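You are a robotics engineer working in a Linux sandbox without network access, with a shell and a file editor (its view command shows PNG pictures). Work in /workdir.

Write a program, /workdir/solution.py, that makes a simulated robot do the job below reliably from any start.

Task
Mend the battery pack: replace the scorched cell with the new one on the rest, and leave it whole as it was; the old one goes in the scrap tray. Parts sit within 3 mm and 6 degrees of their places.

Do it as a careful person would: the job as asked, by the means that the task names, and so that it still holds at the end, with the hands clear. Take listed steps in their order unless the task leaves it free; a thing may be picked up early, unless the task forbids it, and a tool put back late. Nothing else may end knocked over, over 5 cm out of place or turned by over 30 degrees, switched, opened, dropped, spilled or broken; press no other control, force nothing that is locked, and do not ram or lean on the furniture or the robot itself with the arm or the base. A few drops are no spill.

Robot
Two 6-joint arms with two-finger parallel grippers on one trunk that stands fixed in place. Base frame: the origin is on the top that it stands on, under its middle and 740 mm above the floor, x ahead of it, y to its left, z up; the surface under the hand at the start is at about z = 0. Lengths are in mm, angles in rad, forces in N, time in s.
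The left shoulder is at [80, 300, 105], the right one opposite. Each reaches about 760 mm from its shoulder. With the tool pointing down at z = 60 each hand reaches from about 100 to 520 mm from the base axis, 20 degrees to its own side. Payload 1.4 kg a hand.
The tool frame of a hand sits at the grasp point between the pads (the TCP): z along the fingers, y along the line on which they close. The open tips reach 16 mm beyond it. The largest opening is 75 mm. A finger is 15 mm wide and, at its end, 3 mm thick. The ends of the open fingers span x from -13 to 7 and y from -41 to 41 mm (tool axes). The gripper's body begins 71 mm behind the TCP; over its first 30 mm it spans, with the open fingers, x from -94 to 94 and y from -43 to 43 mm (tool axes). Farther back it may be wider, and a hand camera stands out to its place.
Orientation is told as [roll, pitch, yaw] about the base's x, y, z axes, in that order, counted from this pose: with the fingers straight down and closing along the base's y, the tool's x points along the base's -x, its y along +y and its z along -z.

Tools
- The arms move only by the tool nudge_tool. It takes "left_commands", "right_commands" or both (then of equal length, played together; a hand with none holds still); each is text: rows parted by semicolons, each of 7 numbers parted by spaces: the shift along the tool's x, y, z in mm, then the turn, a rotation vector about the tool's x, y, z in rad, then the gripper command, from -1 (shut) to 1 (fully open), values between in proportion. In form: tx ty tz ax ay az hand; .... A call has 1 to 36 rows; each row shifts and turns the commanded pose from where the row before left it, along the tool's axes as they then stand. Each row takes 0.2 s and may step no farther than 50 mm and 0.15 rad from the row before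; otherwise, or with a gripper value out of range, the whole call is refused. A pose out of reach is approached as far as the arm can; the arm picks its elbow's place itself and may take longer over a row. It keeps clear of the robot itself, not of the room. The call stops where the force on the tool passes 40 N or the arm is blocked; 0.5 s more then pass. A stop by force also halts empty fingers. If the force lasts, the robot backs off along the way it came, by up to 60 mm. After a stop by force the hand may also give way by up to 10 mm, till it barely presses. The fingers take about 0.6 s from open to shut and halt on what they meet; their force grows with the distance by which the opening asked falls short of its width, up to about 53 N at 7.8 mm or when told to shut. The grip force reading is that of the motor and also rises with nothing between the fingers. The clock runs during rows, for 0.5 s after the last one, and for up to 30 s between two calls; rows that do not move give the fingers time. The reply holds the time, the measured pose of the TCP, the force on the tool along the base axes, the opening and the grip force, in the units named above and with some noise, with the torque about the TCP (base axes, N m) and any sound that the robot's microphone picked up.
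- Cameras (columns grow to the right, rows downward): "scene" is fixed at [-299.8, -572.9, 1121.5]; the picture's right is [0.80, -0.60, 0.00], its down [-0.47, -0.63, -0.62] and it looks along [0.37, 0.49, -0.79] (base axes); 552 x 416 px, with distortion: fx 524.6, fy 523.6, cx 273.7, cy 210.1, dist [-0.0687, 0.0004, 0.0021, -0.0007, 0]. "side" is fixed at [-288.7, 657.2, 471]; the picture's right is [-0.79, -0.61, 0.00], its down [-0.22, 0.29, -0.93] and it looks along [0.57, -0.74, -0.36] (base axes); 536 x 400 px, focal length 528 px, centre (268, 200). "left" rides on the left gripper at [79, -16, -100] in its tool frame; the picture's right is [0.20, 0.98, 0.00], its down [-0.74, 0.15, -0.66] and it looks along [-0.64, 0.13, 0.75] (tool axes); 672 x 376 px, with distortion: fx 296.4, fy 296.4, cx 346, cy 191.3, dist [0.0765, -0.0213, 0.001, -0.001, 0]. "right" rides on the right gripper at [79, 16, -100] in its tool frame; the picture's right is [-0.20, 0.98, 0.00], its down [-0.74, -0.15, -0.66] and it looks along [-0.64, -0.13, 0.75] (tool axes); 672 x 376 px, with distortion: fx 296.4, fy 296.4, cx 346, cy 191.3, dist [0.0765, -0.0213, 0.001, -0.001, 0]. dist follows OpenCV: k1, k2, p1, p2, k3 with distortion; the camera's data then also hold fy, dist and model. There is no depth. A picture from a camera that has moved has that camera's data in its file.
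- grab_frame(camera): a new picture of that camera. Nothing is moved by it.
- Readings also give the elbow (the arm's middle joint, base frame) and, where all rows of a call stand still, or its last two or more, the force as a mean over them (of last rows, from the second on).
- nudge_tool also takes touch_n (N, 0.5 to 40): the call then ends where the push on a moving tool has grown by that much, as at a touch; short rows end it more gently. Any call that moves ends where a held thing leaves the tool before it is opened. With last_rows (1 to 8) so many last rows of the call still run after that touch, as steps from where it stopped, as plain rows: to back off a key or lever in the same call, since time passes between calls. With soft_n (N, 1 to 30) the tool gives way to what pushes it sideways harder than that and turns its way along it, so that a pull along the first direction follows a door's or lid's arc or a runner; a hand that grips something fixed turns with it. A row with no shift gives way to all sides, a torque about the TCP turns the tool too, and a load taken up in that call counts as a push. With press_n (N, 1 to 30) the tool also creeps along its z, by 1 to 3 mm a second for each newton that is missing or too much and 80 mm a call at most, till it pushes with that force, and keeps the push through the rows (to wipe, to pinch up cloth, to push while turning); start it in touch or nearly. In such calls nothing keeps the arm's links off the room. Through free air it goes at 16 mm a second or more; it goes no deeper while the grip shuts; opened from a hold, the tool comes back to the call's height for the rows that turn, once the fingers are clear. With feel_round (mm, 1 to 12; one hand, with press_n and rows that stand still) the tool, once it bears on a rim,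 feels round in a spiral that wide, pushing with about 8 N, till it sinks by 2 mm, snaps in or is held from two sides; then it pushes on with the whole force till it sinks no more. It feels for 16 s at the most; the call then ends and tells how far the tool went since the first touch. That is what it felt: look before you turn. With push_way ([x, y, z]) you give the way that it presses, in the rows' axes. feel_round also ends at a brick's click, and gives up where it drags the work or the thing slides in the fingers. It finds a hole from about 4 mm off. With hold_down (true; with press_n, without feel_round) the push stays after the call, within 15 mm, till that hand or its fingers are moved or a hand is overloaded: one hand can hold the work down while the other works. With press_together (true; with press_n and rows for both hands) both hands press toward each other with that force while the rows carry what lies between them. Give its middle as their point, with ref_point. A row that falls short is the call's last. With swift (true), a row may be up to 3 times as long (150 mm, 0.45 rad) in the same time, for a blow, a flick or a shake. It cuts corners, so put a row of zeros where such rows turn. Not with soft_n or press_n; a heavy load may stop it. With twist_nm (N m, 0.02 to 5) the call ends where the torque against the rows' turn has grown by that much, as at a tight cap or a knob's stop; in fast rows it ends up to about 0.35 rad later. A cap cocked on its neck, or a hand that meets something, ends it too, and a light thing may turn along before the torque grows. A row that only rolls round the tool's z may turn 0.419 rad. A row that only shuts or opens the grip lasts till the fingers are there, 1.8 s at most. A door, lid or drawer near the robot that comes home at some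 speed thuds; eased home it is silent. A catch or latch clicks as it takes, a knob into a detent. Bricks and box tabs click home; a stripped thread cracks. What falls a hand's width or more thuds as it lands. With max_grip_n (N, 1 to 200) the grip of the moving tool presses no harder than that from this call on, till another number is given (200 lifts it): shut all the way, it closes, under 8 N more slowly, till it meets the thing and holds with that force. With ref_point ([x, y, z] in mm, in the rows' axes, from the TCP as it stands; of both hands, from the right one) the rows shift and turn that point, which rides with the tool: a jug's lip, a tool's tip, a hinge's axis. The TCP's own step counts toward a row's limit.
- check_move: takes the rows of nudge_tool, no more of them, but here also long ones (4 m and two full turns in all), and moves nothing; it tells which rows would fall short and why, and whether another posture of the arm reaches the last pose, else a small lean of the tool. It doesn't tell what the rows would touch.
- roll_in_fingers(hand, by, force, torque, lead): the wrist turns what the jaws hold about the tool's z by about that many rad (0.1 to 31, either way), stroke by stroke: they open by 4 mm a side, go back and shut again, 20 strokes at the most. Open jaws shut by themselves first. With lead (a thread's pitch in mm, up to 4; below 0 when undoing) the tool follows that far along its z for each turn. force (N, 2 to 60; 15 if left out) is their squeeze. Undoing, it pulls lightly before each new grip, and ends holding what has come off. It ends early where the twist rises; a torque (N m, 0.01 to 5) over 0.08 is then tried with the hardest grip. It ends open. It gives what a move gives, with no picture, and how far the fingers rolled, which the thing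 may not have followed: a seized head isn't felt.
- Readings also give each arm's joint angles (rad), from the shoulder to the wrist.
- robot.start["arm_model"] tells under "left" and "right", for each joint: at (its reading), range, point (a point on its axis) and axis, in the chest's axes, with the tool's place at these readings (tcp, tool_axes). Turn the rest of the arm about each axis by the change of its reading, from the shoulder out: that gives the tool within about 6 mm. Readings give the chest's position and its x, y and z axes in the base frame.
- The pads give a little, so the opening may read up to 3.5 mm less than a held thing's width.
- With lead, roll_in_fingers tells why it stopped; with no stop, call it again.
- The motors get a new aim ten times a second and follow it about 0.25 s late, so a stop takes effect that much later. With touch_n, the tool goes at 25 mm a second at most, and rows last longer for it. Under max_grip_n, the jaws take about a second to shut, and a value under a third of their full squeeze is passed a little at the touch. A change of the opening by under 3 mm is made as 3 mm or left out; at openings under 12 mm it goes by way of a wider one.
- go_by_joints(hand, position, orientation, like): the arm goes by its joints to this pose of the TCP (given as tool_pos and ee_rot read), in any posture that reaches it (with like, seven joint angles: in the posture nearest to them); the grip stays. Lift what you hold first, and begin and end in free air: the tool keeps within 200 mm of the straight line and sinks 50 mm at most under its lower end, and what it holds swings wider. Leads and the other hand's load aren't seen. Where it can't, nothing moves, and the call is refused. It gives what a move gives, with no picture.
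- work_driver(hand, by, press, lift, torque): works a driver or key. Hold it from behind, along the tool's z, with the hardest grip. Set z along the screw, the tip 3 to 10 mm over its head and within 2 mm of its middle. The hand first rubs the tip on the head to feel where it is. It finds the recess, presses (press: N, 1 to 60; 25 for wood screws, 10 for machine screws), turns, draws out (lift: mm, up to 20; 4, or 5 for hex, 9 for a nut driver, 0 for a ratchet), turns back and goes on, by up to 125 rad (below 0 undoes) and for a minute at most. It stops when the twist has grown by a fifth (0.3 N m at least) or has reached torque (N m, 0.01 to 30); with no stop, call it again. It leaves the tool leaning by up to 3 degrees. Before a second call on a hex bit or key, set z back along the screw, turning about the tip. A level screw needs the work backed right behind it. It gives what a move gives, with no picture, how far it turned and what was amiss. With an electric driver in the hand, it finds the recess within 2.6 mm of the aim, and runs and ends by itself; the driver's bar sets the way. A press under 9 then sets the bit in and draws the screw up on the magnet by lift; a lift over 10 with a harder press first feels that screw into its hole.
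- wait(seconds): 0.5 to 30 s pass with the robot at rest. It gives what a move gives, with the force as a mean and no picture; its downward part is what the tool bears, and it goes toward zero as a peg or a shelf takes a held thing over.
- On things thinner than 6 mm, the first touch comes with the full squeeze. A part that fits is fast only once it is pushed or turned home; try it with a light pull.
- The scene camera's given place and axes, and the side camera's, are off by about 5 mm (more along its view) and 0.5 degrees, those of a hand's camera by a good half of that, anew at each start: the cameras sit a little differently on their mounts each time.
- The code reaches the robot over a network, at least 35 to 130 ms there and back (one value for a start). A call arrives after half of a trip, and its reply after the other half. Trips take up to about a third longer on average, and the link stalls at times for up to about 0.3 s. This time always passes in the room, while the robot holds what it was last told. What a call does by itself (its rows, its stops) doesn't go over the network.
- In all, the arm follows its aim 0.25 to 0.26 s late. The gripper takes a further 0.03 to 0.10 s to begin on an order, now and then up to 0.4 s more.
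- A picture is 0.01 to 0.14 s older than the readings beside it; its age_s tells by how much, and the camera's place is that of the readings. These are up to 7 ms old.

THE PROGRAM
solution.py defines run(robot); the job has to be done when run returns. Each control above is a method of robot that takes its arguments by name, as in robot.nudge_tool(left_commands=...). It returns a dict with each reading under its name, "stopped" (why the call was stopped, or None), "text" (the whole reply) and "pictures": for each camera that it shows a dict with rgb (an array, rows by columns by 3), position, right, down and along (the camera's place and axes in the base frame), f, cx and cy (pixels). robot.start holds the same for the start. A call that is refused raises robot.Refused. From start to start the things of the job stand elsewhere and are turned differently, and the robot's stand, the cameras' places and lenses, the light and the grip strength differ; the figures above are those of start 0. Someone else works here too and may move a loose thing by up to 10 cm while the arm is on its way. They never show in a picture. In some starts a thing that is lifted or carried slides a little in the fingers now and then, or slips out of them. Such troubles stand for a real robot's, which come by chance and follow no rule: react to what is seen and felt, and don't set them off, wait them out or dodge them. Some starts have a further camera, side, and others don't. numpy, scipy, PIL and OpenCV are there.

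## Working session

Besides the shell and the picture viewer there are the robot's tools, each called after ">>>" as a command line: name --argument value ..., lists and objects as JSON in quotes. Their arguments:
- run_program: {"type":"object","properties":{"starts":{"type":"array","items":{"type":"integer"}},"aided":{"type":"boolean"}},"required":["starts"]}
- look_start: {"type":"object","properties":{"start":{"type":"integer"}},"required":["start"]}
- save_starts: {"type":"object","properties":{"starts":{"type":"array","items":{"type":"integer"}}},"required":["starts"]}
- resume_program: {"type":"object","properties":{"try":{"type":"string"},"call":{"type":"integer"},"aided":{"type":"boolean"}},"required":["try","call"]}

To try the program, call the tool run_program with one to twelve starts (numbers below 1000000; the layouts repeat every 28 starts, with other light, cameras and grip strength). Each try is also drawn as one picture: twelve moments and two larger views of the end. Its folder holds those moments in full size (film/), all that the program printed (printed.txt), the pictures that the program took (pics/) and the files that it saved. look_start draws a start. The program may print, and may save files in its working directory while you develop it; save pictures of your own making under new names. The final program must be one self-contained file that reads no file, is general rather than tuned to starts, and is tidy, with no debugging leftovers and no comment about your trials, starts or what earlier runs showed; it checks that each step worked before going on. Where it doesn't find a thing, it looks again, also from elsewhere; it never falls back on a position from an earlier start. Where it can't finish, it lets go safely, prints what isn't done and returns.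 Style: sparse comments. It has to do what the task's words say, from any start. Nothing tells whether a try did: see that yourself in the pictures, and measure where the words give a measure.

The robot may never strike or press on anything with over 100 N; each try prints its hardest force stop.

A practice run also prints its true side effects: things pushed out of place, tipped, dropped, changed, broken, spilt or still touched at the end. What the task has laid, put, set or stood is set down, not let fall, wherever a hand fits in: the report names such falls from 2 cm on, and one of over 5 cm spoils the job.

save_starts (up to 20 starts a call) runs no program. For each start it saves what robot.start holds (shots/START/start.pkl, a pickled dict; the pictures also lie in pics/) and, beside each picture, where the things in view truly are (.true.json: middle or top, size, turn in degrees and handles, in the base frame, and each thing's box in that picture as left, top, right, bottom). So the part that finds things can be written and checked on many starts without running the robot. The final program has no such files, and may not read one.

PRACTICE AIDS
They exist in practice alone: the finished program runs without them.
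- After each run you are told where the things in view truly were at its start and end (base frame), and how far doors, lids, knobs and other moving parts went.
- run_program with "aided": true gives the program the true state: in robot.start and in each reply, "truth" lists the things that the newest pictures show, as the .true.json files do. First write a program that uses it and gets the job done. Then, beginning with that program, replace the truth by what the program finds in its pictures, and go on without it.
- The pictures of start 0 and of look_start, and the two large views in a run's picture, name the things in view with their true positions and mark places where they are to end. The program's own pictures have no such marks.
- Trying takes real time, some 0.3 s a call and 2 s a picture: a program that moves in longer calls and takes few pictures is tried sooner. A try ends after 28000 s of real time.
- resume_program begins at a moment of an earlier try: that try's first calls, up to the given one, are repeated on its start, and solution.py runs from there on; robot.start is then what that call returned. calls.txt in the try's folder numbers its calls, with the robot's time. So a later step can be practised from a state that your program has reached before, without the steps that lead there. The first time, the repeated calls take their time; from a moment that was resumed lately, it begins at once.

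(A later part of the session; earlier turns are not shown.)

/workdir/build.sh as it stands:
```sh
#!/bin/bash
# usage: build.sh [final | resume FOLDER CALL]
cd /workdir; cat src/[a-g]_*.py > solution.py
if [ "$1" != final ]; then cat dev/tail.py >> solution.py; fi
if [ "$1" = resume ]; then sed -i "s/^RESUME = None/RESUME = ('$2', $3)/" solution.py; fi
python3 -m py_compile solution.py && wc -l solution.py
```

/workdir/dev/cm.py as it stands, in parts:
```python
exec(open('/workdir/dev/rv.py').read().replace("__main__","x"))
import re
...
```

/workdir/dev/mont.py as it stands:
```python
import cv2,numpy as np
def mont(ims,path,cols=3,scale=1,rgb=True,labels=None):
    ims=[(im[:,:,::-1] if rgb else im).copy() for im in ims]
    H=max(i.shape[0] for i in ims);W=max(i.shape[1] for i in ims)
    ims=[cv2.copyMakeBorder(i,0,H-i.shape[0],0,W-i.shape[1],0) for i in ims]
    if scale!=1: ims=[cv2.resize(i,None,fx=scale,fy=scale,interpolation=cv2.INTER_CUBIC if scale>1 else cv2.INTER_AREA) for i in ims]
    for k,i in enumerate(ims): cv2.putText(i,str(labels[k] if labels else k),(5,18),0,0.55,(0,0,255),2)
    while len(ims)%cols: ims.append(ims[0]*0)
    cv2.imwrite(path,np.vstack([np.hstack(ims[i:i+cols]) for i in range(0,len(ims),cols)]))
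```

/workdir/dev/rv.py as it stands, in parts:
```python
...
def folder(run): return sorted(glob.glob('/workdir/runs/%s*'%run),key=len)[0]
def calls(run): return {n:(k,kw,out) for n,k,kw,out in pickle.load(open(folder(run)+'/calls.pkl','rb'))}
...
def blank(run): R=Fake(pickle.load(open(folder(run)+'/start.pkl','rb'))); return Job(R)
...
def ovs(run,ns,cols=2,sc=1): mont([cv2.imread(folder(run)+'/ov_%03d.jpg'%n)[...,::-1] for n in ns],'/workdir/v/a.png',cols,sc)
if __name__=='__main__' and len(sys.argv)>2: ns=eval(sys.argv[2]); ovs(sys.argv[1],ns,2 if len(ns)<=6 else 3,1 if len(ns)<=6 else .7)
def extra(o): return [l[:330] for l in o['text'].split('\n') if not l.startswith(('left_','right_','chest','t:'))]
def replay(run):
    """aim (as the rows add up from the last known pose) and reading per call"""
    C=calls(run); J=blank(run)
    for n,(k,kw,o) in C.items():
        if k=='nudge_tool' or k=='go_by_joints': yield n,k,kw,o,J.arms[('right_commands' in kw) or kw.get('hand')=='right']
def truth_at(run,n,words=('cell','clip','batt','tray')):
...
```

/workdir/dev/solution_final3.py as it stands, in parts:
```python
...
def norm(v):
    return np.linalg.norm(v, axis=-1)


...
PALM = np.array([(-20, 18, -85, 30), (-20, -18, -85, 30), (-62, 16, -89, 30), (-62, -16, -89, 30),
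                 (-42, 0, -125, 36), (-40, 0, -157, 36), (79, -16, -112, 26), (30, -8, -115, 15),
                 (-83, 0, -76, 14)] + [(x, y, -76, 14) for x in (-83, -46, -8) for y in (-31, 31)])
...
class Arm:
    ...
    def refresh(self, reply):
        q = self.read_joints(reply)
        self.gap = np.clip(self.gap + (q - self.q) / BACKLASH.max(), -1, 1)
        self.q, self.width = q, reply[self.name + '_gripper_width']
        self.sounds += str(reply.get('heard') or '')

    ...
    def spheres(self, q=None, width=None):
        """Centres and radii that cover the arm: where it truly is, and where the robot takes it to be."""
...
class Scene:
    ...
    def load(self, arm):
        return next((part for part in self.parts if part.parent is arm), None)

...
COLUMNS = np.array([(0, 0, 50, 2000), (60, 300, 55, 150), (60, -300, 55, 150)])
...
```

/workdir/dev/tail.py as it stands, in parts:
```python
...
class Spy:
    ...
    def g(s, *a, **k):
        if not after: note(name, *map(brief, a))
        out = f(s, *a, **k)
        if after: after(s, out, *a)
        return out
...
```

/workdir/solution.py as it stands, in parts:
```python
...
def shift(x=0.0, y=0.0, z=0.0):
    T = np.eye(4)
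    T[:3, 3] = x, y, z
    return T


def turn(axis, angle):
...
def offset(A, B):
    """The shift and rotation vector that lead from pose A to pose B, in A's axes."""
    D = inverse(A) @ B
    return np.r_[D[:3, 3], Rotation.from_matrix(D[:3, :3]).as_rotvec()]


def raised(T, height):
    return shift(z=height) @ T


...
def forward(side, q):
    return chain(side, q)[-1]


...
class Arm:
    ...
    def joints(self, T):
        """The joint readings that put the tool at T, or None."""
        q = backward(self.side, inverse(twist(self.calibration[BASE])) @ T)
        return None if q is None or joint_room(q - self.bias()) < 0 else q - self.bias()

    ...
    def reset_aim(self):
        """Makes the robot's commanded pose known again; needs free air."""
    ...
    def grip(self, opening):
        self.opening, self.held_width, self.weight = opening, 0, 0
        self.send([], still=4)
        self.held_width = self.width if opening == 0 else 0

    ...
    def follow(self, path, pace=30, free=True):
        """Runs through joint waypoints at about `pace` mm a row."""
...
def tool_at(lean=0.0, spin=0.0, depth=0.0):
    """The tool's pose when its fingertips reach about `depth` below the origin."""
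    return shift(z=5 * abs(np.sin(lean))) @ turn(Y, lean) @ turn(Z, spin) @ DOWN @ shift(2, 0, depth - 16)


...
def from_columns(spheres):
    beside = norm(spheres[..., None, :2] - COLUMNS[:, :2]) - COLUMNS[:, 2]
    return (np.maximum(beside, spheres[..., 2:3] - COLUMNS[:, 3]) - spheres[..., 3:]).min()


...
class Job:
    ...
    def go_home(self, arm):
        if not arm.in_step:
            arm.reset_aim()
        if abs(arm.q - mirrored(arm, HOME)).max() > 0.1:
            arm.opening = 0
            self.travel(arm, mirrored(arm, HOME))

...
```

View /workdir/runs/044_start2063/film.png

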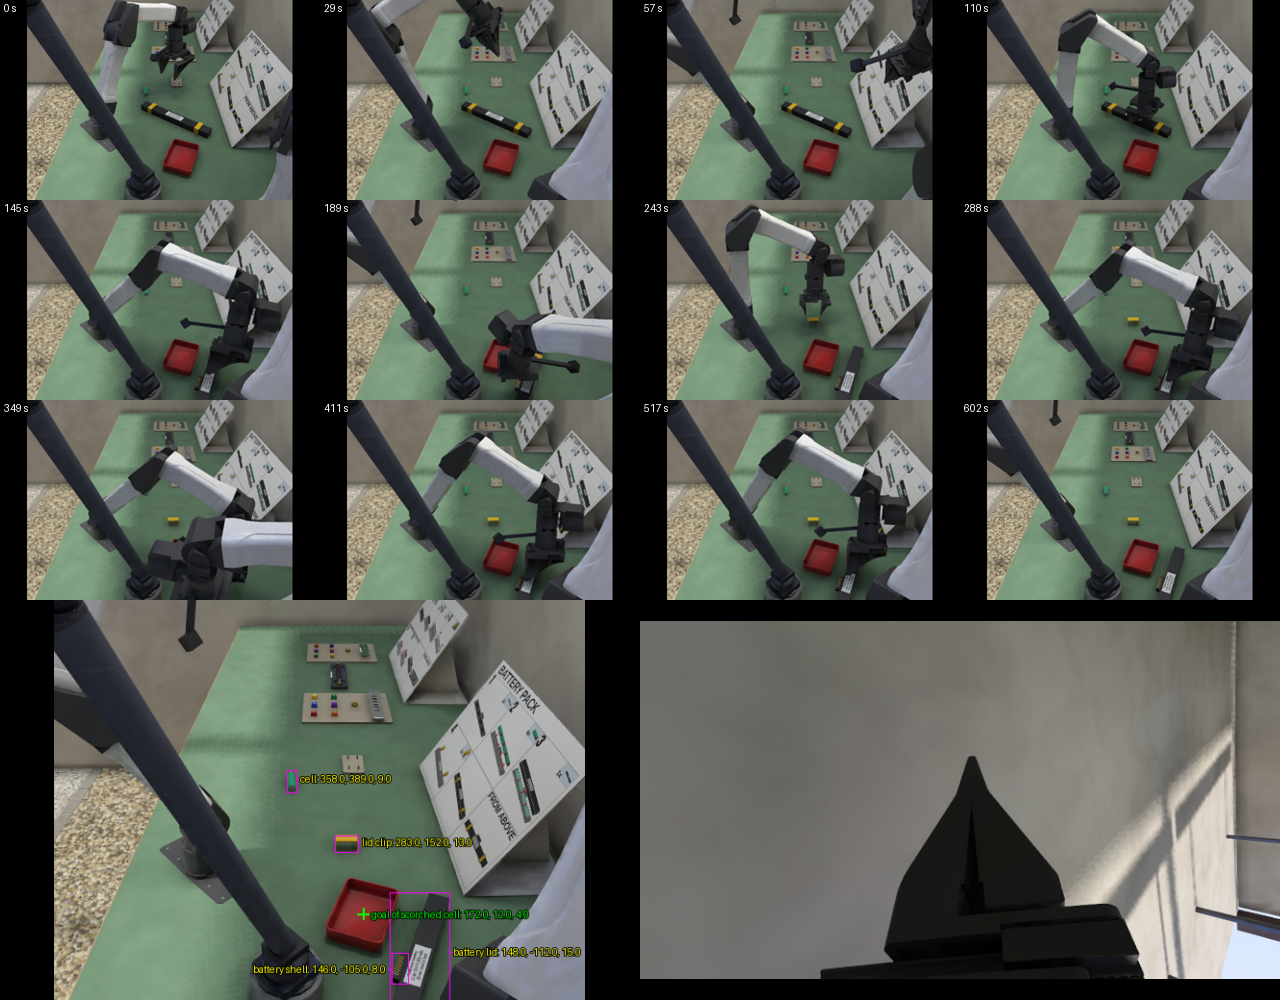

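```bash
cd /workdir; cat > dev/self.py <<'E'
exec(open('/workdir/dev/rv.py').read().replace("__main__","x"))
names=['f+%d'%i for i in range(7)]+['f-%d'%i for i in range(7)]+['palm%s'%(tuple(int(v) for v in p[:3]),) for p in PALM]+['limb%d'%i for i in range(10)]
for run,n in [('036_start16',315),('036_start16',324),('036_start19',55),('036_start19',154),('037_start19',50),('037_start19',148),('043_start2035',51),('043_start2035',66),('043_start2035',164)]:
    C=calls(run); k,kw,o=C[n]; J=blank(run); arm=J.arms['right_commands' in kw]; arm.refresh(o)
    s=arm.spheres()[1]; beside=norm(s[:,None,:2]-COLUMNS[:,:2])-COLUMNS[:,2]; g=np.maximum(beside,s[:,2:3]-COLUMNS[:,3])-s[:,3:]
    print(run,n,arm.name,arm.q,'w',arm.width)
    print('    ',[(c,names[g[:-3,c].argmin()],round(g[:-3,c].min()),s[g[:-3,c].argmin(),:3].round()) for c in range(3) if g[:-3,c].min()<150])
    own=norm(s[:-9,None,:3]-s[None,-3:,:3])-s[:-9,None,3]-s[None,-3:,3]; print('     own upper arm',names[own.min(1).argmin()],round(own.min()))
E
python3 dev/self.py | sed 's/array//g'; sed -n 1,40p dev/cm.py | cut -c1-220
```

```text
036_start16 315 left [-0.79 -0.38  0.97  1.08 -0.72  1.68] w 62.6
     [(0, 'palm(-83, 31, -76)', 99, ([118., 112., 146.])), (1, 'f-5', 31, ([102., 198.,  95.]))]
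     own upper arm f-5 68
036_start16 324 left [-0.42 -0.04  1.04  0.96 -0.64 -1.02] w 62.6
     [(0, 'f-0', 108, ([119., 114.,  24.])), (1, 'f+5', 27, ([114., 208.,  73.]))]
     own upper arm f+5 68
036_start19 55 right [ 2.15 -0.39  0.97  1.09 -0.4  -1.45] w 62.9
     [(0, 'f-5', 37, ([  20., -109.,  108.])), (2, 'f+6', 31, ([  15., -205.,   95.]))]
     own upper arm f+5 63
036_start19 154 right [ 1.49 -0.38  1.04  0.56 -0.33 -0.93] w 0.0
     [(0, 'limb0', 11, ([ 79., -75., 189.])), (2, 'palm(79, -16, -112)', 64, ([ 169., -205.,  126.]))]
     own upper arm palm(79, -16, -112) 85
037_start19 50 right [ 2.16 -0.4   0.97  1.1  -0.4  -1.43] w 62.9
     [(0, 'f-5', 38, ([  19., -111.,  111.])), (2, 'f+6', 30, ([  14., -207.,   96.]))]
     own upper arm f+5 61
037_start19 148 right [ 1.5  -0.39  1.05  0.56 -0.33 -0.93] w 0.0
     [(0, 'limb0', 11, ([ 77., -77., 189.])), (2, 'limb1', 62, ([  71., -131.,  258.]))]
     own upper arm palm(79, -16, -112) 85
043_start2035 51 right [ 2.16 -0.39  0.96  1.1  -0.4  -1.43] w 62.7
     [(0, 'f-5', 38, ([  19., -110.,  110.])), (2, 'f+6', 31, ([  13., -206.,   96.]))]
     own upper arm f+5 61
043_start2035 66 right [ 2.03 -0.46  0.94  1.16 -0.69  1.58] w 62.5
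     [(0, 'limb0', 30, ([ -23., -126.,  201.])), (2, 'f-5', 24, ([  55., -197.,  114.]))]
     own upper arm f-5 55
043_start2035 164 right [ 1.5  -0.39  1.05  0.57 -0.33 -0.92] w 0.0
     [(0, 'limb0', 12, ([ 78., -77., 189.])), (2, 'palm(79, -16, -112)', 62, ([ 168., -207.,  127.]))]
     own upper arm palm(79, -16, -112) 83
exec(open('/workdir/dev/rv.py').read().replace("__main__","x"))
import re
D=pickle.load(open('/workdir/runs/031_start16/d.pkl','rb')); J=blank('029'); L,R=J.arms
print([d['text'][:500] for d in D if 'short' in d['text']][0])
NAMES=['f%d'%i for i in range(7)]*2+['p%d'%i for i in range(8)]+['w4','w3']+['fa']*5+['ua']*3
def gap(a,b):
    g=norm(a[:,None,:3]-b[:,:3])-a[:,None,3]-b[:,3]; i,j=np.unravel_index(g.argmin(),g.shape); return g.min(),NAMES[i],NAMES[j]
res={}
for d in D:
    m=re.search(r'row (\d+)',d['text']); path=np.linspace(d['start'],d['end'],31)
    q=path[int(m[1])]*.5+path[int(m[1])-1]*.5 if m else d['end']; b=R.spheres(q,0)
    why=re.search(r'would meet ([\w\' ]+)|joint|far',d['text']); why=why[0][-9:] if why else ('ok' if not m else d['text'][:80])
    if d['tag']=='body':
        bb=b[:-3]; g=norm(bb[:,None,:2]-COLUMNS[:,:2])-COLUMNS[:,2]-bb[:,3:]; g=np.maximum(g,(bb[:,2]-bb[:,3])[:,None]-COLUMNS[:,3]); i,j=np.unravel_index(g.argmin(),g.shape)
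        res.setdefault((d['tag'],why),[]).append('%.0f %s-%d z%.0f'%(g.min(),NAMES[i],j,bb[i,2]))
    else:
        g=gap(b,L.spheres(d['other'],0)); g2=gap(b,L.spheres(d['other_aim'],0))
        res.setdefault((d['tag'],why),[]).append('%.0f %s-%s'%g+('/%.0f'%g2[0] if d['tag'].endswith('28') else ''))
for k,v in res.items(): v=sorted(v,key=lambda s:float(s.split()[0])); print(k,len(v),', '.join(v[:10] if k[1]=='ok' else v[::max(1,len(v)//16)]))
```

```bash
cd /workdir; grep -n "check_move" -l dev/*.py runs/031*/solution.py; sed -n '/^def run(robot)/,$p' runs/031_start16/solution.py | tail -45 | cut -c1-220; python3 dev/cm.py 2>&1 | grep -i "body" | cut -c1-700
```

```text
dev/e13.py
dev/e8.py
runs/031_start16/solution.py
def run(robot):
    Job(robot).run()

import pickle, re
def run(robot):
    np.set_printoptions(precision=2, suppress=True, linewidth=200)
    J = Job(robot); L, R = J.arms; rng = np.random.default_rng(1); D = []
    J.go_home(R); J.go_home(L)
    def probe(a, q, tag):
        poses = [forward(a.side, p) for p in np.linspace(a.aim, q, 31)]
        text = '; '.join(' '.join('%.5f' % v for v in (*offset(p, r), -1)) for p, r in zip(poses, poses[1:]))
        try: o = robot.check_move(**{a.name + '_commands': text})
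        except robot.Refused as e: print('refused', e); return
        D.append(dict(tag=tag, side=a.side, start=a.aim, end=q, other=a.other.q, other_aim=a.other.aim, text=o['text']))
    def T(x, y, z, lean, spin=0, side=1): return shift(x, y, z) @ turn(Z, -side * np.pi / 2) @ tool_at(-lean if False else lean, 0, spin)
    def pose(a, x, y, z, lean, spin=0):
        for s in (1, -1):
            t = shift(x, y, z) @ turn(X, -a.side * lean) @ turn(Z, s * np.pi / 2 + spin) @ tool_at()
            if a.joints(t) is not None: return a.joints(t)
    J.travel(R, pose(R, 200, -60, 80, 0.3)); R.reset_aim()
    for i in range(70):
        q = pose(R, rng.uniform(-20, 200), rng.uniform(-300, 60), rng.uniform(-90, 60), rng.uniform(-.3, .7), rng.uniform(-.6, .6))
        if q is not None: probe(R, q, 'body')
    J.travel(R, pose(R, 250, -220, 80, 0.3)); R.reset_aim()
    for lean, spin, push in ((.45, 0, 0), (.45, -1.57, 0), (.45, 0, 28)):
        q = pose(L, 250, 20, 50, lean, spin)
        if q is None: q = pose(L, 250, 20, 50, lean, -spin)
        J.travel(L, q)
        if push: L.line(raised(L.pose(), -62), 6, free=False); L.push(-push)
        else: L.reset_aim()
        for i in range(50):
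            q = pose(R, rng.uniform(210, 290), rng.uniform(-20, 40), rng.uniform(20, 130), rng.uniform(.1, .9), rng.uniform(-.2, .2))
            if q is not None: probe(R, q, 'arm%g%g' % (spin, push))
    L.push(0)
    pickle.dump(D, open('d.pkl', 'wb')); print(D[0]['text'][:900]); print(D[-1]['text'][:900])
right hand would fall short: row 30 (row 30: the arm would meet the robot's body; short by 4.0 mm and 0.017 rad; no clear posture reaches the last pose from here; it does with the tool turned by [-0.227, 0.14, 0.035] rad about the base axes)
```

```bash
cd /workdir; ./build.sh final; cat >> solution.py <<'E'


import pickle
def run(robot):
    J = Job(robot); L, R = J.arms; rng = np.random.default_rng(1); D = []
    J.go_home(L); J.go_home(R)
    R.follow([R.joints(shift(230, -170, 200) @ tool_at())])
    for width in (63, 0):
        R.grip(width); R.reset_aim(); count = 0
        while count < (230 if width else 120):
            a, r = rng.uniform(-0.6, 2.2), rng.uniform(70, 210)
            T = shift(60 + r * np.cos(a), -300 + r * np.sin(a), 0) @ turn(Z, rng.uniform(-np.pi, np.pi)) @ tool_at(rng.uniform(-.7, .7))
            q, high = R.joints(T), R.joints(raised(T, 130))
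            if q is None or high is None: continue
            gap = lambda p: from_columns(R.spheres(p, width)[1, :-3])
            if gap(high) < 40 or not -15 < gap(q) < 55: continue
            path = np.vstack([np.linspace(R.aim, high, 9), np.linspace(high, q, 29)[1:]])
            poses = [forward(-1, p) for p in path]
            text = '; '.join(' '.join('%.5f' % v for v in (*offset(p, s), width / 37.5 - 1)) for p, s in zip(poses, poses[1:]))
            try: o = robot.check_move(right_commands=text)
            except robot.Refused as e: print('refused', e); break
            D.append(dict(width=width, path=path, text=o['text'])); count += 1
    pickle.dump(D, open('d.pkl', 'wb')); print(len(D))
E
python3 -m py_compile solution.py
```

```text
1937 solution.py
```

>>> run_program --starts '[2035]' --aided true

```text
start 2035: the program crashed; ended at 9 s after 4 calls; force stops 0; side effects: none; picture: runs/045_start2035/film.png
truly, at the start (base frame, mm): battery shell middle [307.0, 163.0, 8.0], turned -79.0 degrees; cell middle [358.0, 389.0, 9.0], turned 51.0 degrees; battery lid middle [300.0, 162.0, 15.0], turned -79.0 degrees; lid clip middle [282.0, 264.0, 15.0], turned -79.0 degrees; lid clip middle [319.0, 59.0, 15.0], turned -79.0 degrees; scrap tray top [172.0, 12.0, 4.0], turned -155.0 degrees; rest middle [516.0, 346.0, 7.0], turned -135.0 degrees; scrap tray middle [172.0, 12.0, 14.0], turned -155.0 degrees; leaflet middle [545.0, 10.0, 133.0], turned -134.0 degrees; orange keycap middle [674.0, 559.0, 12.0], turned -135.0 degrees; red keycap middle [633.0, 600.0, 12.0], turned -135.0 degrees
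truly, at the end (base frame, mm): battery shell middle [307.0, 163.0, 8.0], turned -79.0 degrees; cell middle [358.0, 389.0, 9.0], turned 51.0 degrees; battery lid middle [300.0, 162.0, 15.0], turned -79.0 degrees; lid clip middle [282.0, 264.0, 15.0], turned -79.0 degrees; lid clip middle [319.0, 59.0, 15.0], turned -79.0 degrees; scrap tray top [172.0, 12.0, 4.0], turned -155.0 degrees
Traceback (most recent call last):
  File "solution.py", line 1944, in run
    R.follow([R.joints(shift(230, -170, 200) @ tool_at())])
    ~~~~~~~~^^^^^^^^^^^^^^^^^^^^^^^^^^^^^^^^^^^^^^^^^^^^^^^
  File "solution.py", line 284, in follow
    path = np.array([self.q] + list(path))
ValueError: setting an array element with a sequence. The requested array has an inhomogeneous shape after 1 dimensions. The detected shape was (2,) + inhomogeneous part.
```

```bash
cd /workdir; sed -i 's/R.follow(\[R.joints(shift(230, -170, 200) @ tool_at())\])/R.follow([R.joints(shift(260, -200, 130) @ tool_at())])/; s/R.joints(raised(T, 130))/R.joints(raised(T, 110))/' solution.py; python3 - <<'E'
exec(open('/workdir/dev/rv.py').read().replace("__main__","x"))
J=blank('043_start2035'); R=J.arms[1]; print(R.joints(shift(260,-200,130)@tool_at()))
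rng=np.random.default_rng(1); n=0
for i in range(5000):
    a, r = rng.uniform(-0.6, 2.2), rng.uniform(70, 210)
    T = shift(60 + r * np.cos(a), -300 + r * np.sin(a), 0) @ turn(Z, rng.uniform(-np.pi, np.pi)) @ tool_at(rng.uniform(-.7, .7))
    q, high = R.joints(T), R.joints(raised(T, 110))
    if q is None or high is None: continue
    gap = lambda p: from_columns(R.spheres(p, 63)[1, :-3])
    n+= not(gap(high) < 40 or not -15 < gap(q) < 55)
print(n)
E
```

```text
[ 0.39 -0.04  0.21  1.4  -0.    0.39]
304
```

>>> run_program --starts '[2035]' --aided true

```text
start 2035: the program ran to its end; ended at 60 s after 359 calls; force stops 0; side effects: none; picture: runs/046_start2035/film.png
truly, at the start (base frame, mm): battery shell middle [307.0, 163.0, 8.0], turned -79.0 degrees; cell middle [358.0, 389.0, 9.0], turned 51.0 degrees; battery lid middle [300.0, 162.0, 15.0], turned -79.0 degrees; lid clip middle [282.0, 264.0, 15.0], turned -79.0 degrees; lid clip middle [319.0, 59.0, 15.0], turned -79.0 degrees; scrap tray top [172.0, 12.0, 4.0], turned -155.0 degrees; rest middle [516.0, 346.0, 7.0], turned -135.0 degrees; scrap tray middle [172.0, 12.0, 14.0], turned -155.0 degrees; leaflet middle [545.0, 10.0, 133.0], turned -134.0 degrees; orange keycap middle [674.0, 559.0, 12.0], turned -135.0 degrees; red keycap middle [633.0, 600.0, 12.0], turned -135.0 degrees
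truly, at the end (base frame, mm): battery shell middle [307.0, 163.0, 8.0], turned -79.0 degrees; cell middle [358.0, 389.0, 9.0], turned 51.0 degrees; battery lid middle [300.0, 162.0, 15.0], turned -79.0 degrees; lid clip middle [282.0, 264.0, 15.0], turned -79.0 degrees; lid clip middle [319.0, 59.0, 15.0], turned -79.0 degrees; scrap tray top [172.0, 12.0, 4.0], turned -155.0 degrees; scrap tray middle [172.0, 12.0, 14.0], turned -155.0 degrees; leaflet middle [545.0, 10.0, 133.0], turned -134.0 degrees
350
```

```bash
cd /workdir; cp dev/solution_final3.py solution.py; cat > dev/cm2.py <<'E'
exec(open('/workdir/dev/rv.py').read().replace("__main__","x"))
import re
D=pickle.load(open(folder('046')+'/d.pkl','rb')); J=blank('043_start2035'); L,R=J.arms
names=['f%d'%i for i in range(7)]*2+['p%d'%i for i in range(len(PALM))]+['l%d'%i for i in range(10)]
res={}
for d in D:
    m=re.search(r'row (\d+)',d['text']); path=d['path']
    q=(path[int(m[1])]+path[int(m[1])-1])/2 if m else path[-1]; b=R.spheres(q,d['width'])[1,:-3]
    why=re.search(r"would meet ([\w' ]+)|joint|far",d['text']); why=why[0][-12:] if why else ('ok' if not m else d['text'][:80])
    g=norm(b[:,None,:2]-COLUMNS[:,:2])-COLUMNS[:,2]; g=np.maximum(g,b[:,2:3]-COLUMNS[:,3])-b[:,3:]; i,j=np.unravel_index(g.argmin(),g.shape)
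    res.setdefault((d['width'],why,j),[]).append('%.0f %s z%.0f a%.0f'%(g.min(),names[i],b[i,2],np.degrees(np.arctan2(*(b[i,:2]-COLUMNS[j,:2])[::-1]))))
for k,v in sorted(res.items()): v=sorted(v,key=lambda s:float(s.split()[0])); print(k,len(v),', '.join(v[:22] if k[1]=='ok' else v[::max(1,len(v)//28)]+v[-1:]))
E
python3 dev/cm2.py
```

```text
(0, 'ok', np.int64(0)) 6 41 l1 z251 a-29, 41 l0 z192 a-119, 43 l0 z162 a-29, 46 l0 z182 a-42, 46 p6 z145 a-42, 49 p6 z106 a-71
(0, 'ok', np.int64(2)) 105 -7 p6 z137 a103, -6 p6 z144 a-7, -2 p6 z132 a-37, -2 p6 z117 a53, -2 p6 z130 a32, 1 p6 z122 a56, 1 p6 z147 a-26, 2 p6 z143 a40, 4 p6 z125 a23, 5 p6 z140 a88, 5 p6 z140 a107, 8 p6 z136 a-48, 8 p6 z147 a23, 9 p6 z135 a37, 14 p6 z142 a-4, 14 p6 z122 a7, 15 p6 z108 a-31, 16 p6 z140 a48, 18 p6 z142 a-16, 18 p6 z144 a6, 20 p6 z130 a61, 21 p6 z146 a2
(0, "robot's body", np.int64(0)) 1 37 p6 z171 a-86, 37 p6 z171 a-86
(0, "robot's body", np.int64(2)) 8 -8 p6 z166 a3, -8 p6 z165 a16, -7 p6 z154 a-24, -6 p6 z167 a9, -4 p6 z152 a47, -3 p6 z149 a6, -2 p6 z124 a53, 1 p6 z128 a10, 1 p6 z128 a10
(63, 'ok', np.int64(0)) 14 42 p8 z103 a-44, 42 p8 z124 a-48, 45 p6 z96 a-75, 45 p6 z151 a-59, 46 p6 z149 a-53, 47 f5 z76 a-46, 47 p6 z141 a-59, 48 p8 z116 a-97, 48 p6 z102 a-48, 49 p6 z148 a-45, 49 p6 z111 a-60, 51 l0 z184 a-124, 52 p10 z117 a-46, 53 p6 z149 a-64
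(63, 'ok', np.int64(2)) 197 -9 p6 z133 a80, -2 p6 z135 a-45, -2 p6 z135 a15, -2 p6 z125 a116, -1 p6 z139 a26, 0 p6 z124 a10, 2 p6 z134 a86, 6 p6 z112 a37, 6 p6 z131 a-3, 6 p6 z129 a-47, 6 p6 z115 a35, 7 p6 z108 a71, 8 p6 z111 a45, 8 p6 z145 a7, 10 p6 z141 a-19, 11 p6 z131 a104, 11 p6 z121 a-33, 12 p6 z120 a25, 14 p6 z133 a-32, 15 p6 z141 a-27, 15 p6 z134 a-2, 15 p6 z131 a6
(63, "robot's body", np.int64(2)) 19 -12 p6 z130 a85, -11 p6 z141 a5, -9 p6 z123 a50, -8 p6 z160 a17, -6 p6 z146 a-45, -5 p6 z139 a31, -5 p6 z147 a47, -4 p6 z144 a52, -4 p6 z159 a40, -2 p6 z155 a55, -2 p6 z163 a10, -2 p6 z128 a70, -1 p6 z156 a53, 1 p6 z127 a4, 3 p6 z124 a3, 6 p6 z149 a49, 42 f5 z72 a75, 47 p6 z200 a98, 48 f3 z66 a69, 48 f3 z66 a69
```

```bash
cd /workdir && ls && wc -l solution.py src/*.py && cmp solution.py dev/solution_final3.py && echo same; cat build.sh; ls dev
```

```text
__pycache__
build.sh
dev
pics
runs
shots
solution.py
src
start0
truth.txt
v
  1937 solution.py
   123 src/a_base.py
   239 src/b_arm.py
   110 src/c_view.py
   110 src/d_parts.py
   403 src/e_scene.py
   346 src/f_plan.py
   606 src/g_task.py
  3874 total
same
#!/bin/bash
# usage: build.sh [final | resume FOLDER CALL]
cd /workdir; cat src/[a-g]_*.py > solution.py
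if [ "$1" != final ]; then cat dev/tail.py >> solution.py; fi
if [ "$1" = resume ]; then sed -i "s/^RESUME = None/RESUME = ('$2', $3)/" solution.py; fi
python3 -m py_compile solution.py && wc -l solution.py
acc.py
cal.py
check.py
cm.py
cm2.py
data.py
e1.py
e10.py
e11.py
e12.py
e13.py
e14.py
e15.py
e2.py
e3.py
e4.py
e5.py
e6.py
e7.py
e8.py
e9.py
ed.py
exp.py
exp_lag.py
f1.py
f2.py
f3.py
g1.py
g2.py
g3.py
geo.py
h1.py
h2.py
h3.py
h4.py
h5.py
h6.py
h7.py
h8.py
id1.py
id2.py
id3.py
k1.py
kin.py
lay.py
lib0.py
lid.py
map.py
mont.py
moves.py
n.sh
off.py
p1.py
p2.py
p3.py
p4.py
pics.py
plot.py
presses.py
pulls.py
r21.py
reach.py
reg_cell.py
rv.py
s.sh
self.py
solution_032.py
solution_final1.py
solution_final2.py
solution_final3.py
sph.py
src_bak1
src_bak2
src_bak3
src_bak4
src_bak5
src_bak6
sun.py
sun0.pkl
sun1.pkl
sun_r.py
sv.py
t1.pkl
t1.py
t2.pkl
t2.py
t3.py
t4.py
tail.py
truth.py
vis0.py
```

```bash
cd /workdir && cat src/f_plan.py
```

```text
# ---------------------------------------------------------------- planning

HOME = np.array([-0.1, -0.45, -0.55, 1.45, 0, 0])
FOLDED = np.array([0, -0.5, 0.2, 1.3, 0, 0])
COLUMNS = np.array([(0, 0, 50, 2000), (60, 300, 55, 150), (60, -300, 55, 150)])
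RANDOM = np.random.default_rng(0)
TALL, CLUTTER, HOVER = 275, 28, 45
UNFIT, RELAY = 100, 12
FIRM, HARDEST = 27, 35


def mirrored(arm, q):
    return q * np.array([arm.side, 1, 1, 1, arm.side, arm.side])


def tool_at(lean=0.0, spin=0.0, depth=0.0):
    """The tool's pose when its fingertips reach about `depth` below the origin."""
    return shift(z=5 * abs(np.sin(lean))) @ turn(Y, lean) @ turn(Z, spin) @ DOWN @ shift(2, 0, depth - 16)


def tilt(T):
    return np.arccos(np.clip(-T[2, 2], -1, 1))


def backed(T, height):
    """The tool drawn back along its fingers till it is about that much higher."""
    return T @ shift(z=-height / max(-T[2, 2], 0.6))


def cheapest(options):
    return min(options, key=lambda option: option[0], default=(np.inf,))


def apart(first, second):
    """The smallest gap between two arms' spheres; the first may be a stack of postures."""
    gaps = norm(first[..., None, :3] - second[:, None, :, :3]) - first[..., None, 3] - second[:, None, :, 3]
    return gaps.min((-1, -2, -3)) - 5


def from_columns(spheres):
    beside = norm(spheres[..., None, :2] - COLUMNS[:, :2]) - COLUMNS[:, 2]
    return (np.maximum(beside, spheres[..., 2:3] - COLUMNS[:, 3]) - spheres[..., 3:]).min()


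def crowding(gaps):
    gaps = np.asarray(gaps)
    return np.exp(-gaps.clip(0) / 12) + (gaps < 0) * (UNFIT - gaps)


class Space:
    """Rates an arm's postures by how clear they are of the robot, of tall things and of the parts."""

    def __init__(self, scene, arm, width, touched=None, alone=False, without=None):
        self.scene, self.arm, self.width = scene, arm, width
        self.other = None if alone else arm.other.spheres()
        solids = [(part, solid) for part in scene.known() for solid in part.solids
                  if without not in (part, scene.root(part)) and not scene.carrier(part)]
        self.frames = np.array([inverse(scene.pose(p) @ shift(*s.middle)) for p, s in solids]).reshape(-1, 4, 4)
        self.halves = np.array([solid.half for _, solid in solids]).reshape(-1, 1, 3)
        self.touched = [touched is not None and touched in (part, part.parent) for part, _ in solids]

    def cost(self, q, working=False):
        """In work the fingers may be at the table and at the touched thing; else all stays above the clutter."""
        if q is None or joint_room(q) < 0:
            return 10 * UNFIT
        whole, load = self.arm.spheres(q, self.width), self.scene.load(self.arm)
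        if load and not working:
            points = apply(self.arm.pose(q) @ load.local, np.vstack([solid.points[::5] for solid in load.solids]))
            whole = np.hstack([whole[:, :-3], [np.c_[points, 0 * points[:, 0]]] * 2, whole[:, -3:]])
        centres, heights, radii = whole[0, :-3, :3], whole[0, :-3, 2], whole[0, :-3, 3]
        local = centres @ self.frames[:, :3, :3].transpose(0, 2, 1) + self.frames[:, None, :3, 3]
        to_parts = norm((abs(local) - self.halves).clip(0)) - radii
        to_floor = heights - radii - (0 if working else CLUTTER)
        if working:
            to_parts[self.touched, :len(FINGER) * 2] += 30
            to_floor[[0, 1, len(FINGER), len(FINGER) + 1]] += 30
        # Tall things mostly slope away, so coming over their foot is only discouraged.
        level = on_map(self.scene.from_tall, centres)
        above = np.minimum(heights - TALL, level + 200)
        upright, sloped = (np.maximum(gap, above) - radii for gap in (level, 0.94 * level + 0.3 * heights))
        gaps = [to_parts.min(initial=UNFIT), to_floor.min(), from_columns(whole[:, :-3]), sloped.min(),
                150 * joint_room(q)]
        if self.other is not None:
            gaps.append(apart(whole, self.other))
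        return crowding(gaps).sum() + np.logaddexp(0, -upright.min() / 15)

    def work(self, T, force=0, exits=(backed, raised)):
        """The cost of reaching T, pushing upward there with that force, and leaving by the exits."""
        q = self.arm.joints(T)
        cost = self.cost(q, True) + 2 * tilt(T) ** 2
        for arm, failed in self.scene.failed:
            cost += 3 * (arm is self.arm) * np.exp(-norm(offset(failed, T) / np.repeat([60, 0.25], 3)))
        if force and cost < UNFIT:
            allowed = np.clip(force, -HARDEST, HARDEST)
            aim, share = self.arm.pushing(q, allowed)
            gap = from_columns(self.arm.spheres(aim, self.width)[1, :-3])
            cost += min((force - share * allowed) ** 2 / 14, 20) + np.logaddexp(0, -gap / 4)
        for leave in exits:
            if cost < UNFIT / 2:
                cost += 0.5 * self.cost(self.arm.joints(leave(T, HOVER)))
        return cost if cost < UNFIT / 2 else np.inf

    def swept(self, T, recoil=0):
        """The room that the arm takes at T, on its way there, and when a pull of that force comes free."""
        postures = [self.arm.joints(pose) for pose in (T, backed(T, HOVER))]
        if recoil:
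            postures += [self.arm.pushing(postures[0], recoil)[0], self.arm.joints(raised(T, HOVER))]
        return np.hstack([self.arm.spheres(q, self.width) for q in postures])

    def leg(self, start, end, arch):
        """Joint waypoints that keep the tool's height even, but for an arch."""
        first, last = self.arm.pose(start)[:3, 3], self.arm.pose(end)[:3, 3]
        length = max(norm(last - first), 150 * abs(end - start).max())
        path = []
        for t in np.linspace(0, 1, int(length / 25) + 2)[1:-1]:
            q = start + (end - start) * t
            T = self.arm.pose(q)
            height = first[2] + (last[2] - first[2]) * t + min(arch, length / 5) * np.sin(np.pi * t) ** 0.5
            level = self.arm.joints(raised(T, height - T[2, 3]))
            path.append(q if level is None else level)
        return path + [end]

    def path(self, goal):
        """The direct way if it is clear, else one from two trees that grow out of both ends till they meet."""
        start = np.clip(self.arm.q, LOWER, UPPER)
        ends, limit = [(q, self.cost(q)) for q in (start, goal)], 1.2
        if ends[1][1] > max(UNFIT, ends[0][1]):
            raise Setback('there is no room for the %s arm' % self.arm.name)

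        def clear(q):
            return self.cost(q) < max([limit] + [cost + 0.4 for end, cost in ends if abs(q - end).max() < 0.35])

        def run(a, b, arch=0):
            return list(itertools.takewhile(clear, self.leg(a, b, arch)))

        def direct(a, b):
            legs = (run(a, b, arch) for arch in (15 if self.scene.load(self.arm) else 40, 0))
            return next((leg for leg in legs if leg and leg[-1] is b), None)

        route, trees = direct(start, goal), ([[start]], [[goal]])
        if route:
            return route
        for limit in np.geomspace(1.2, 3, 400):
            target = np.array([start, goal, FOLDED]).T @ RANDOM.dirichlet([0.4, 0.4, 0.15])
            target = np.clip(target + RANDOM.normal(0, RANDOM.uniform(0.05, 0.4), 6), LOWER, UPPER)
            met = []
            for tree in trees:
                branch = min(tree, key=lambda branch: norm(branch[-1] - target))
                leg = run(branch[-1], target)
                tree += [branch + leg[:n + 1] for n in range(len(leg))]
                met += [tree[-1]] if leg and leg[-1] is target else []
            if len(met) == 2:
                stops, route = met[0] + met[1][-2::-1], [start]
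                while len(stops) > 1:
                    legs = ((n, direct(stops[0], stops[n])) for n in range(len(stops) - 1, 1, -2))
                    n, leg = next((found for found in legs if found[1]), (1, stops[1:2]))
                    stops, route = stops[n:], route + leg
                return route[1:]
        raise Setback('the %s arm has no clear way' % self.arm.name)


def room_for(scene, part):
    """The map of distances to anything but bare table and the part itself."""
    own = scene.family(part)
    others = [other for other in scene.known() if other not in own]
    return np.minimum(distance_to(~scene.bare & (scene.distances(own) > 15)) + 15, scene.distances(others))


def free_spots(scene, part, near, stiffness=0.7):
    """Poses at which the part can lie on bare table, clear of things and of the robot, those near a pose first."""
    room = room_for(scene, part)
    half = abs(part.hull).max(0)
    grid = MAP[MAP[:, 0, 0] > 90][::4, ::4].reshape(-1, 3)
    options, costs = [], norm(grid - near[:3, 3]) / 150
    if part is not scene.shell:
        costs += (200 - norm(grid[:, None, :2] - COLUMNS[:, :2]).min(1)).clip(0) / 40
    for angle in np.arange(-np.pi, np.pi, np.pi / 8):
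        T = part.resting(turn(Z, heading(near @ part.handle) + angle) @ inverse(part.handle))
        axis = apply(T, np.linspace(-half, half, 11) * [1, 0, 0])
        gaps = on_map(room, grid[:, None] + axis).min(1) - half[1]
        totals = costs + stiffness * abs(angle) + (60 - gaps).clip(0) / 12
        options += [(cost, shift(*spot) @ T) for cost, spot in zip(totals[gaps > 25], grid[gaps > 25])]
    return sorted(options, key=lambda option: option[0])


def varied(part, spots, gap, count):
    """The first spots that differ from each other by the gap."""
    chosen, ends = [], np.full((1, 2, 3), np.inf)
    for cost, spot in spots[:4000]:
        placed = apply(spot, part.ends())
        if len(chosen) < count and norm(ends - placed).max(1).min() > gap:
            chosen.append((cost, spot))
            ends = np.vstack([ends, [placed]])
    return chosen


def grasps(part):
    """Tool poses in the part's frame, each with the pose that the part then has in the hand."""
    free = part.round and part.parent is None
    for lean, spin in itertools.product(np.linspace(-0.7, 0.7, 11), (0, np.pi)):
        level = part.handle @ tool_at(lean, spin, part.depth)
        for roll in (0, -0.3, 0.3) if free else (0,):
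            yield turn(X, roll) @ level, inverse(level)
        if free:
            yield turn(Z, np.pi / 2) @ level, inverse(turn(Z, np.pi / 2) @ level)


def far_grasps(cell):
    """Grasps off the middle and more from the side, which reach a little farther."""
    for lean, spin, x in itertools.product(np.linspace(-0.7, 0.7, 11), (0, np.pi), (-14, 0, 14)):
        level = shift(x) @ tool_at(lean, spin, cell.depth - 1)
        for roll in np.linspace(-0.48, 0.48, 7):
            yield turn(X, roll) @ level, inverse(level)


def opening_for(part, grasp):
    narrow = part.round and (part.parent or abs(grasp[2, 1]) > 0.1)
    return min(part.width(grasp) + (13 if narrow else 22), 75)


def plan_place(scene, arm, part, local, base, seats):
    """The best of the seats in `base` for a part that lies so in the hand."""
    space = Space(scene, arm, part.width(inverse(local)) + 10, scene.shell, alone=True, without=part)
    if base is scene.shell and (abs(local[1, 1]) < 0.95 or local[2, 2] > -0.7):
        seats = ()
    force = -FIRM if base is scene.shell and part is not scene.lid else 0
    return cheapest((cost + space.work(scene.pose(base) @ seat @ inverse(local), force), seat) for cost, seat in seats)


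def plan_pick(scene, part, pose, onward, choices=grasps):
    """The best arm and grasp for the part at that pose, counting the cost of going on with it."""
    # Something unseen may lie against a cell: where its sides could not be had, its ends are tried in turn.
    tries = [abs(pose[:3, 0] @ T[:3, 1]) < 0.7 for _, T in scene.failed if norm((T - pose)[:3, 3]) < 40]
    options, by_ends = [], -2 * RELAY if part.round and 2 * sum(tries) > len(tries) else 3
    for arm in scene.arms:
        space = Space(scene, arm, 0, scene.shell, alone=True, without=part)
        for grasp, local in choices(part):
            space.width = opening_for(part, grasp)
            cost = space.work(pose @ grasp) + 4 * abs(grasp[2, 1]) + by_ends * abs(local[1, 0])
            if cost < UNFIT:
                options.append((cost + onward(arm, local), arm, grasp, local))
    return cheapest(options)


def grips_along(part, places):
    """Holds on a seated part, each as the part, the tool's pose in its frame and the opening on the way."""
    return [(part, shift(x) @ grasp, opening_for(part, grasp)) for x in places for grasp, _ in grasps(part)]


def presses_on(part, places):
    """Holds with the shut fingertips level across the top of a seated part."""
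    top = part.hull[:, 2].max()
    return [(part, shift(x, 0, top) @ turn(Z, spin) @ turn(X, roll) @ tool_at(), 0) for x in places
            for roll in np.linspace(-0.5, 0.5, 7) for spin in (-1.9, -1.57, -1.2, 1.2, 1.57, 1.9)]


def holds_near(scene, seat):
    """Ways to hold the pack down against a pull at the seat, each with the push that it takes for each newton."""
    if scene.lid.parent is scene.shell:
        places = np.sign(seat) * np.arange(0, 66, 13)
        holds = grips_along(scene.lid, places) + presses_on(scene.lid, places)
    else:
        holds = [hold for cell in scene.cells
                 for hold in grips_along(cell, (-13, 0, 13)) + presses_on(cell, range(-20, 21, 10))]
    for part, hold, opening in holds:
        place = apply(part.local @ hold, [0, 0, 12])[0]
        leverage = (148 + np.sign(seat - place) * seat) / (148 + np.sign(seat - place) * place)
        if leverage < 2 and (part.local @ hold)[0, 2] * np.sign(seat - place) > -0.1:
            yield leverage, (part, hold, opening)


def plan_pull(scene, part, onward=lambda arm, local: 0):
    """The arm and grasp that pull a part out of the pack, and how the other hand holds the pack down."""
    options, force = [], FIRM + 5 * scene.tight
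    for puller in scene.arms:
        space, pulls, swept = Space(scene, puller, 0, scene.shell, alone=True), [], []
        for grasp, local in grasps(part):
            space.width = opening_for(part, grasp)
            cost = space.work(scene.pose(part) @ grasp, force)
            if cost < UNFIT:
                pulls.append((cost + onward(puller, local), puller, grasp, local))
                swept.append(space.swept(scene.pose(part) @ grasp, 0.85 * force))
        space, swept = Space(scene, puller.other, 0, scene.shell, alone=True), np.array(swept)
        for leverage, hold in holds_near(scene, part.local[0, 3]) if pulls else ():
            held, tool, space.width = hold
            cost = space.work(scene.pose(held) @ tool, 5 - force * leverage, [backed])
            if cost + min(pull[0] for pull in pulls) < min(cheapest(options)[0], UNFIT):
                cost += leverage - 1 + (space.width == 0) * (2 if held.round else 0.5)
                near = crowding(apart(swept, space.swept(scene.pose(held) @ tool)))
                options = [cheapest(options + [(cost + pull[0] + 2 * n, *pull[1:], hold)
                                               for pull, n in zip(pulls, near)])]
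    return cheapest(options)


def plan_bench(scene):
    """Poses of the pack at which both hands can work on it, with their costs; the first is where it lies."""
    pack, room, options = scene.shell, room_for(scene, scene.shell), []
    weights = np.array([0.15 + (clip.parent is pack) for clip in scene.clips])
    weights /= weights.sum()

    def awkward(spot):
        reach = norm(apply(spot, pack.ends() / 4)[:, None, :2] - COLUMNS[1:, :2]).max()
        return max(reach - 430, 0) / 30 + max(190 - spot[0, 3], 0) / 30

    spots = [(cost + awkward(spot), spot) for cost, spot in free_spots(scene, pack, shift(270) @ turn(Z, np.pi / 2), 1)
             if spot[1, 0] > 0.01]
    for _, spot in [(0, pack.local)] + varied(pack, sorted(spots, key=lambda spot: spot[0]), 40, 70):
        cramped, pulls = (67 - on_map(room, apply(spot, np.linspace(*pack.ends(), 11))).min()).clip(0) / 25, []
        for clip in scene.clips:
            promising = cramped + weights.min() * sum(pulls) < cheapest(options)[0] + 2
            with scene.supposing(pack, None, spot), scene.supposing(clip, pack, clip.seat):
                pulls.append(plan_pull(scene, clip)[0] if promising else np.inf)
        options += [(cramped + weights @ pulls, spot), (cramped + weights @ pulls[::-1], spot @ turn(Z, np.pi))]
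        if len(options) > 14 and cheapest(options)[0] < 3 + len(options) / 12:
            break
    least = min(cheapest(options)[0], UNFIT)
    return [(cost - least, spot) for cost, spot in options]


def plan_aside(scene, arm, tool):
    """A tool pose over and beside the given one on the pack, from which the camera sees past the held lid."""
    space, options = Space(scene, arm, arm.width, alone=True), []
    for y in -45, 45, -25, 25:
        aside = shift(0, y, 35) @ tool
        T = scene.pose(scene.shell) @ aside
        hidden = (aside @ arm.mount)[1, 3] * np.sign(y) / 15 + (45 - abs(y)) / 5
        options.append((space.work(T, exits=()) + space.cost(arm.joints(T)) + hidden, aside))
    return cheapest(options)[1]


def plan_view(scene, point, avoid, across):
    """The best arm and posture for a look at a point: not from the places to avoid, and maybe across the pack."""
    options = []
    for arm in scene.arms:
        space = Space(scene, arm, 0, alone=True)
        for spin, lean, distance in itertools.product(np.arange(12) * np.pi / 6, (-0.3, 0, 0.3, 0.6), (100, 170)):
            T = shift(*point) @ turn(Z, spin) @ tool_at(lean) @ shift(30, 0, -distance)
            eye, q = (T @ arm.mount)[:3, 3], arm.joints(T)
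            cost = space.cost(q) + abs(lean) + distance / 200 + sum(3 * np.exp(-norm(eye - e) / 80) for e in avoid)
            if across:
                cost += 6 * max(0.55 - abs(scene.pose(scene.shell)[:3, 1] @ (eye - point)) / norm(eye - point), 0)
            if cost < UNFIT and not scene.load(arm):
                options.append((cost + 0.2 * norm(q - arm.q), arm, q))
    return cheapest(options)
```

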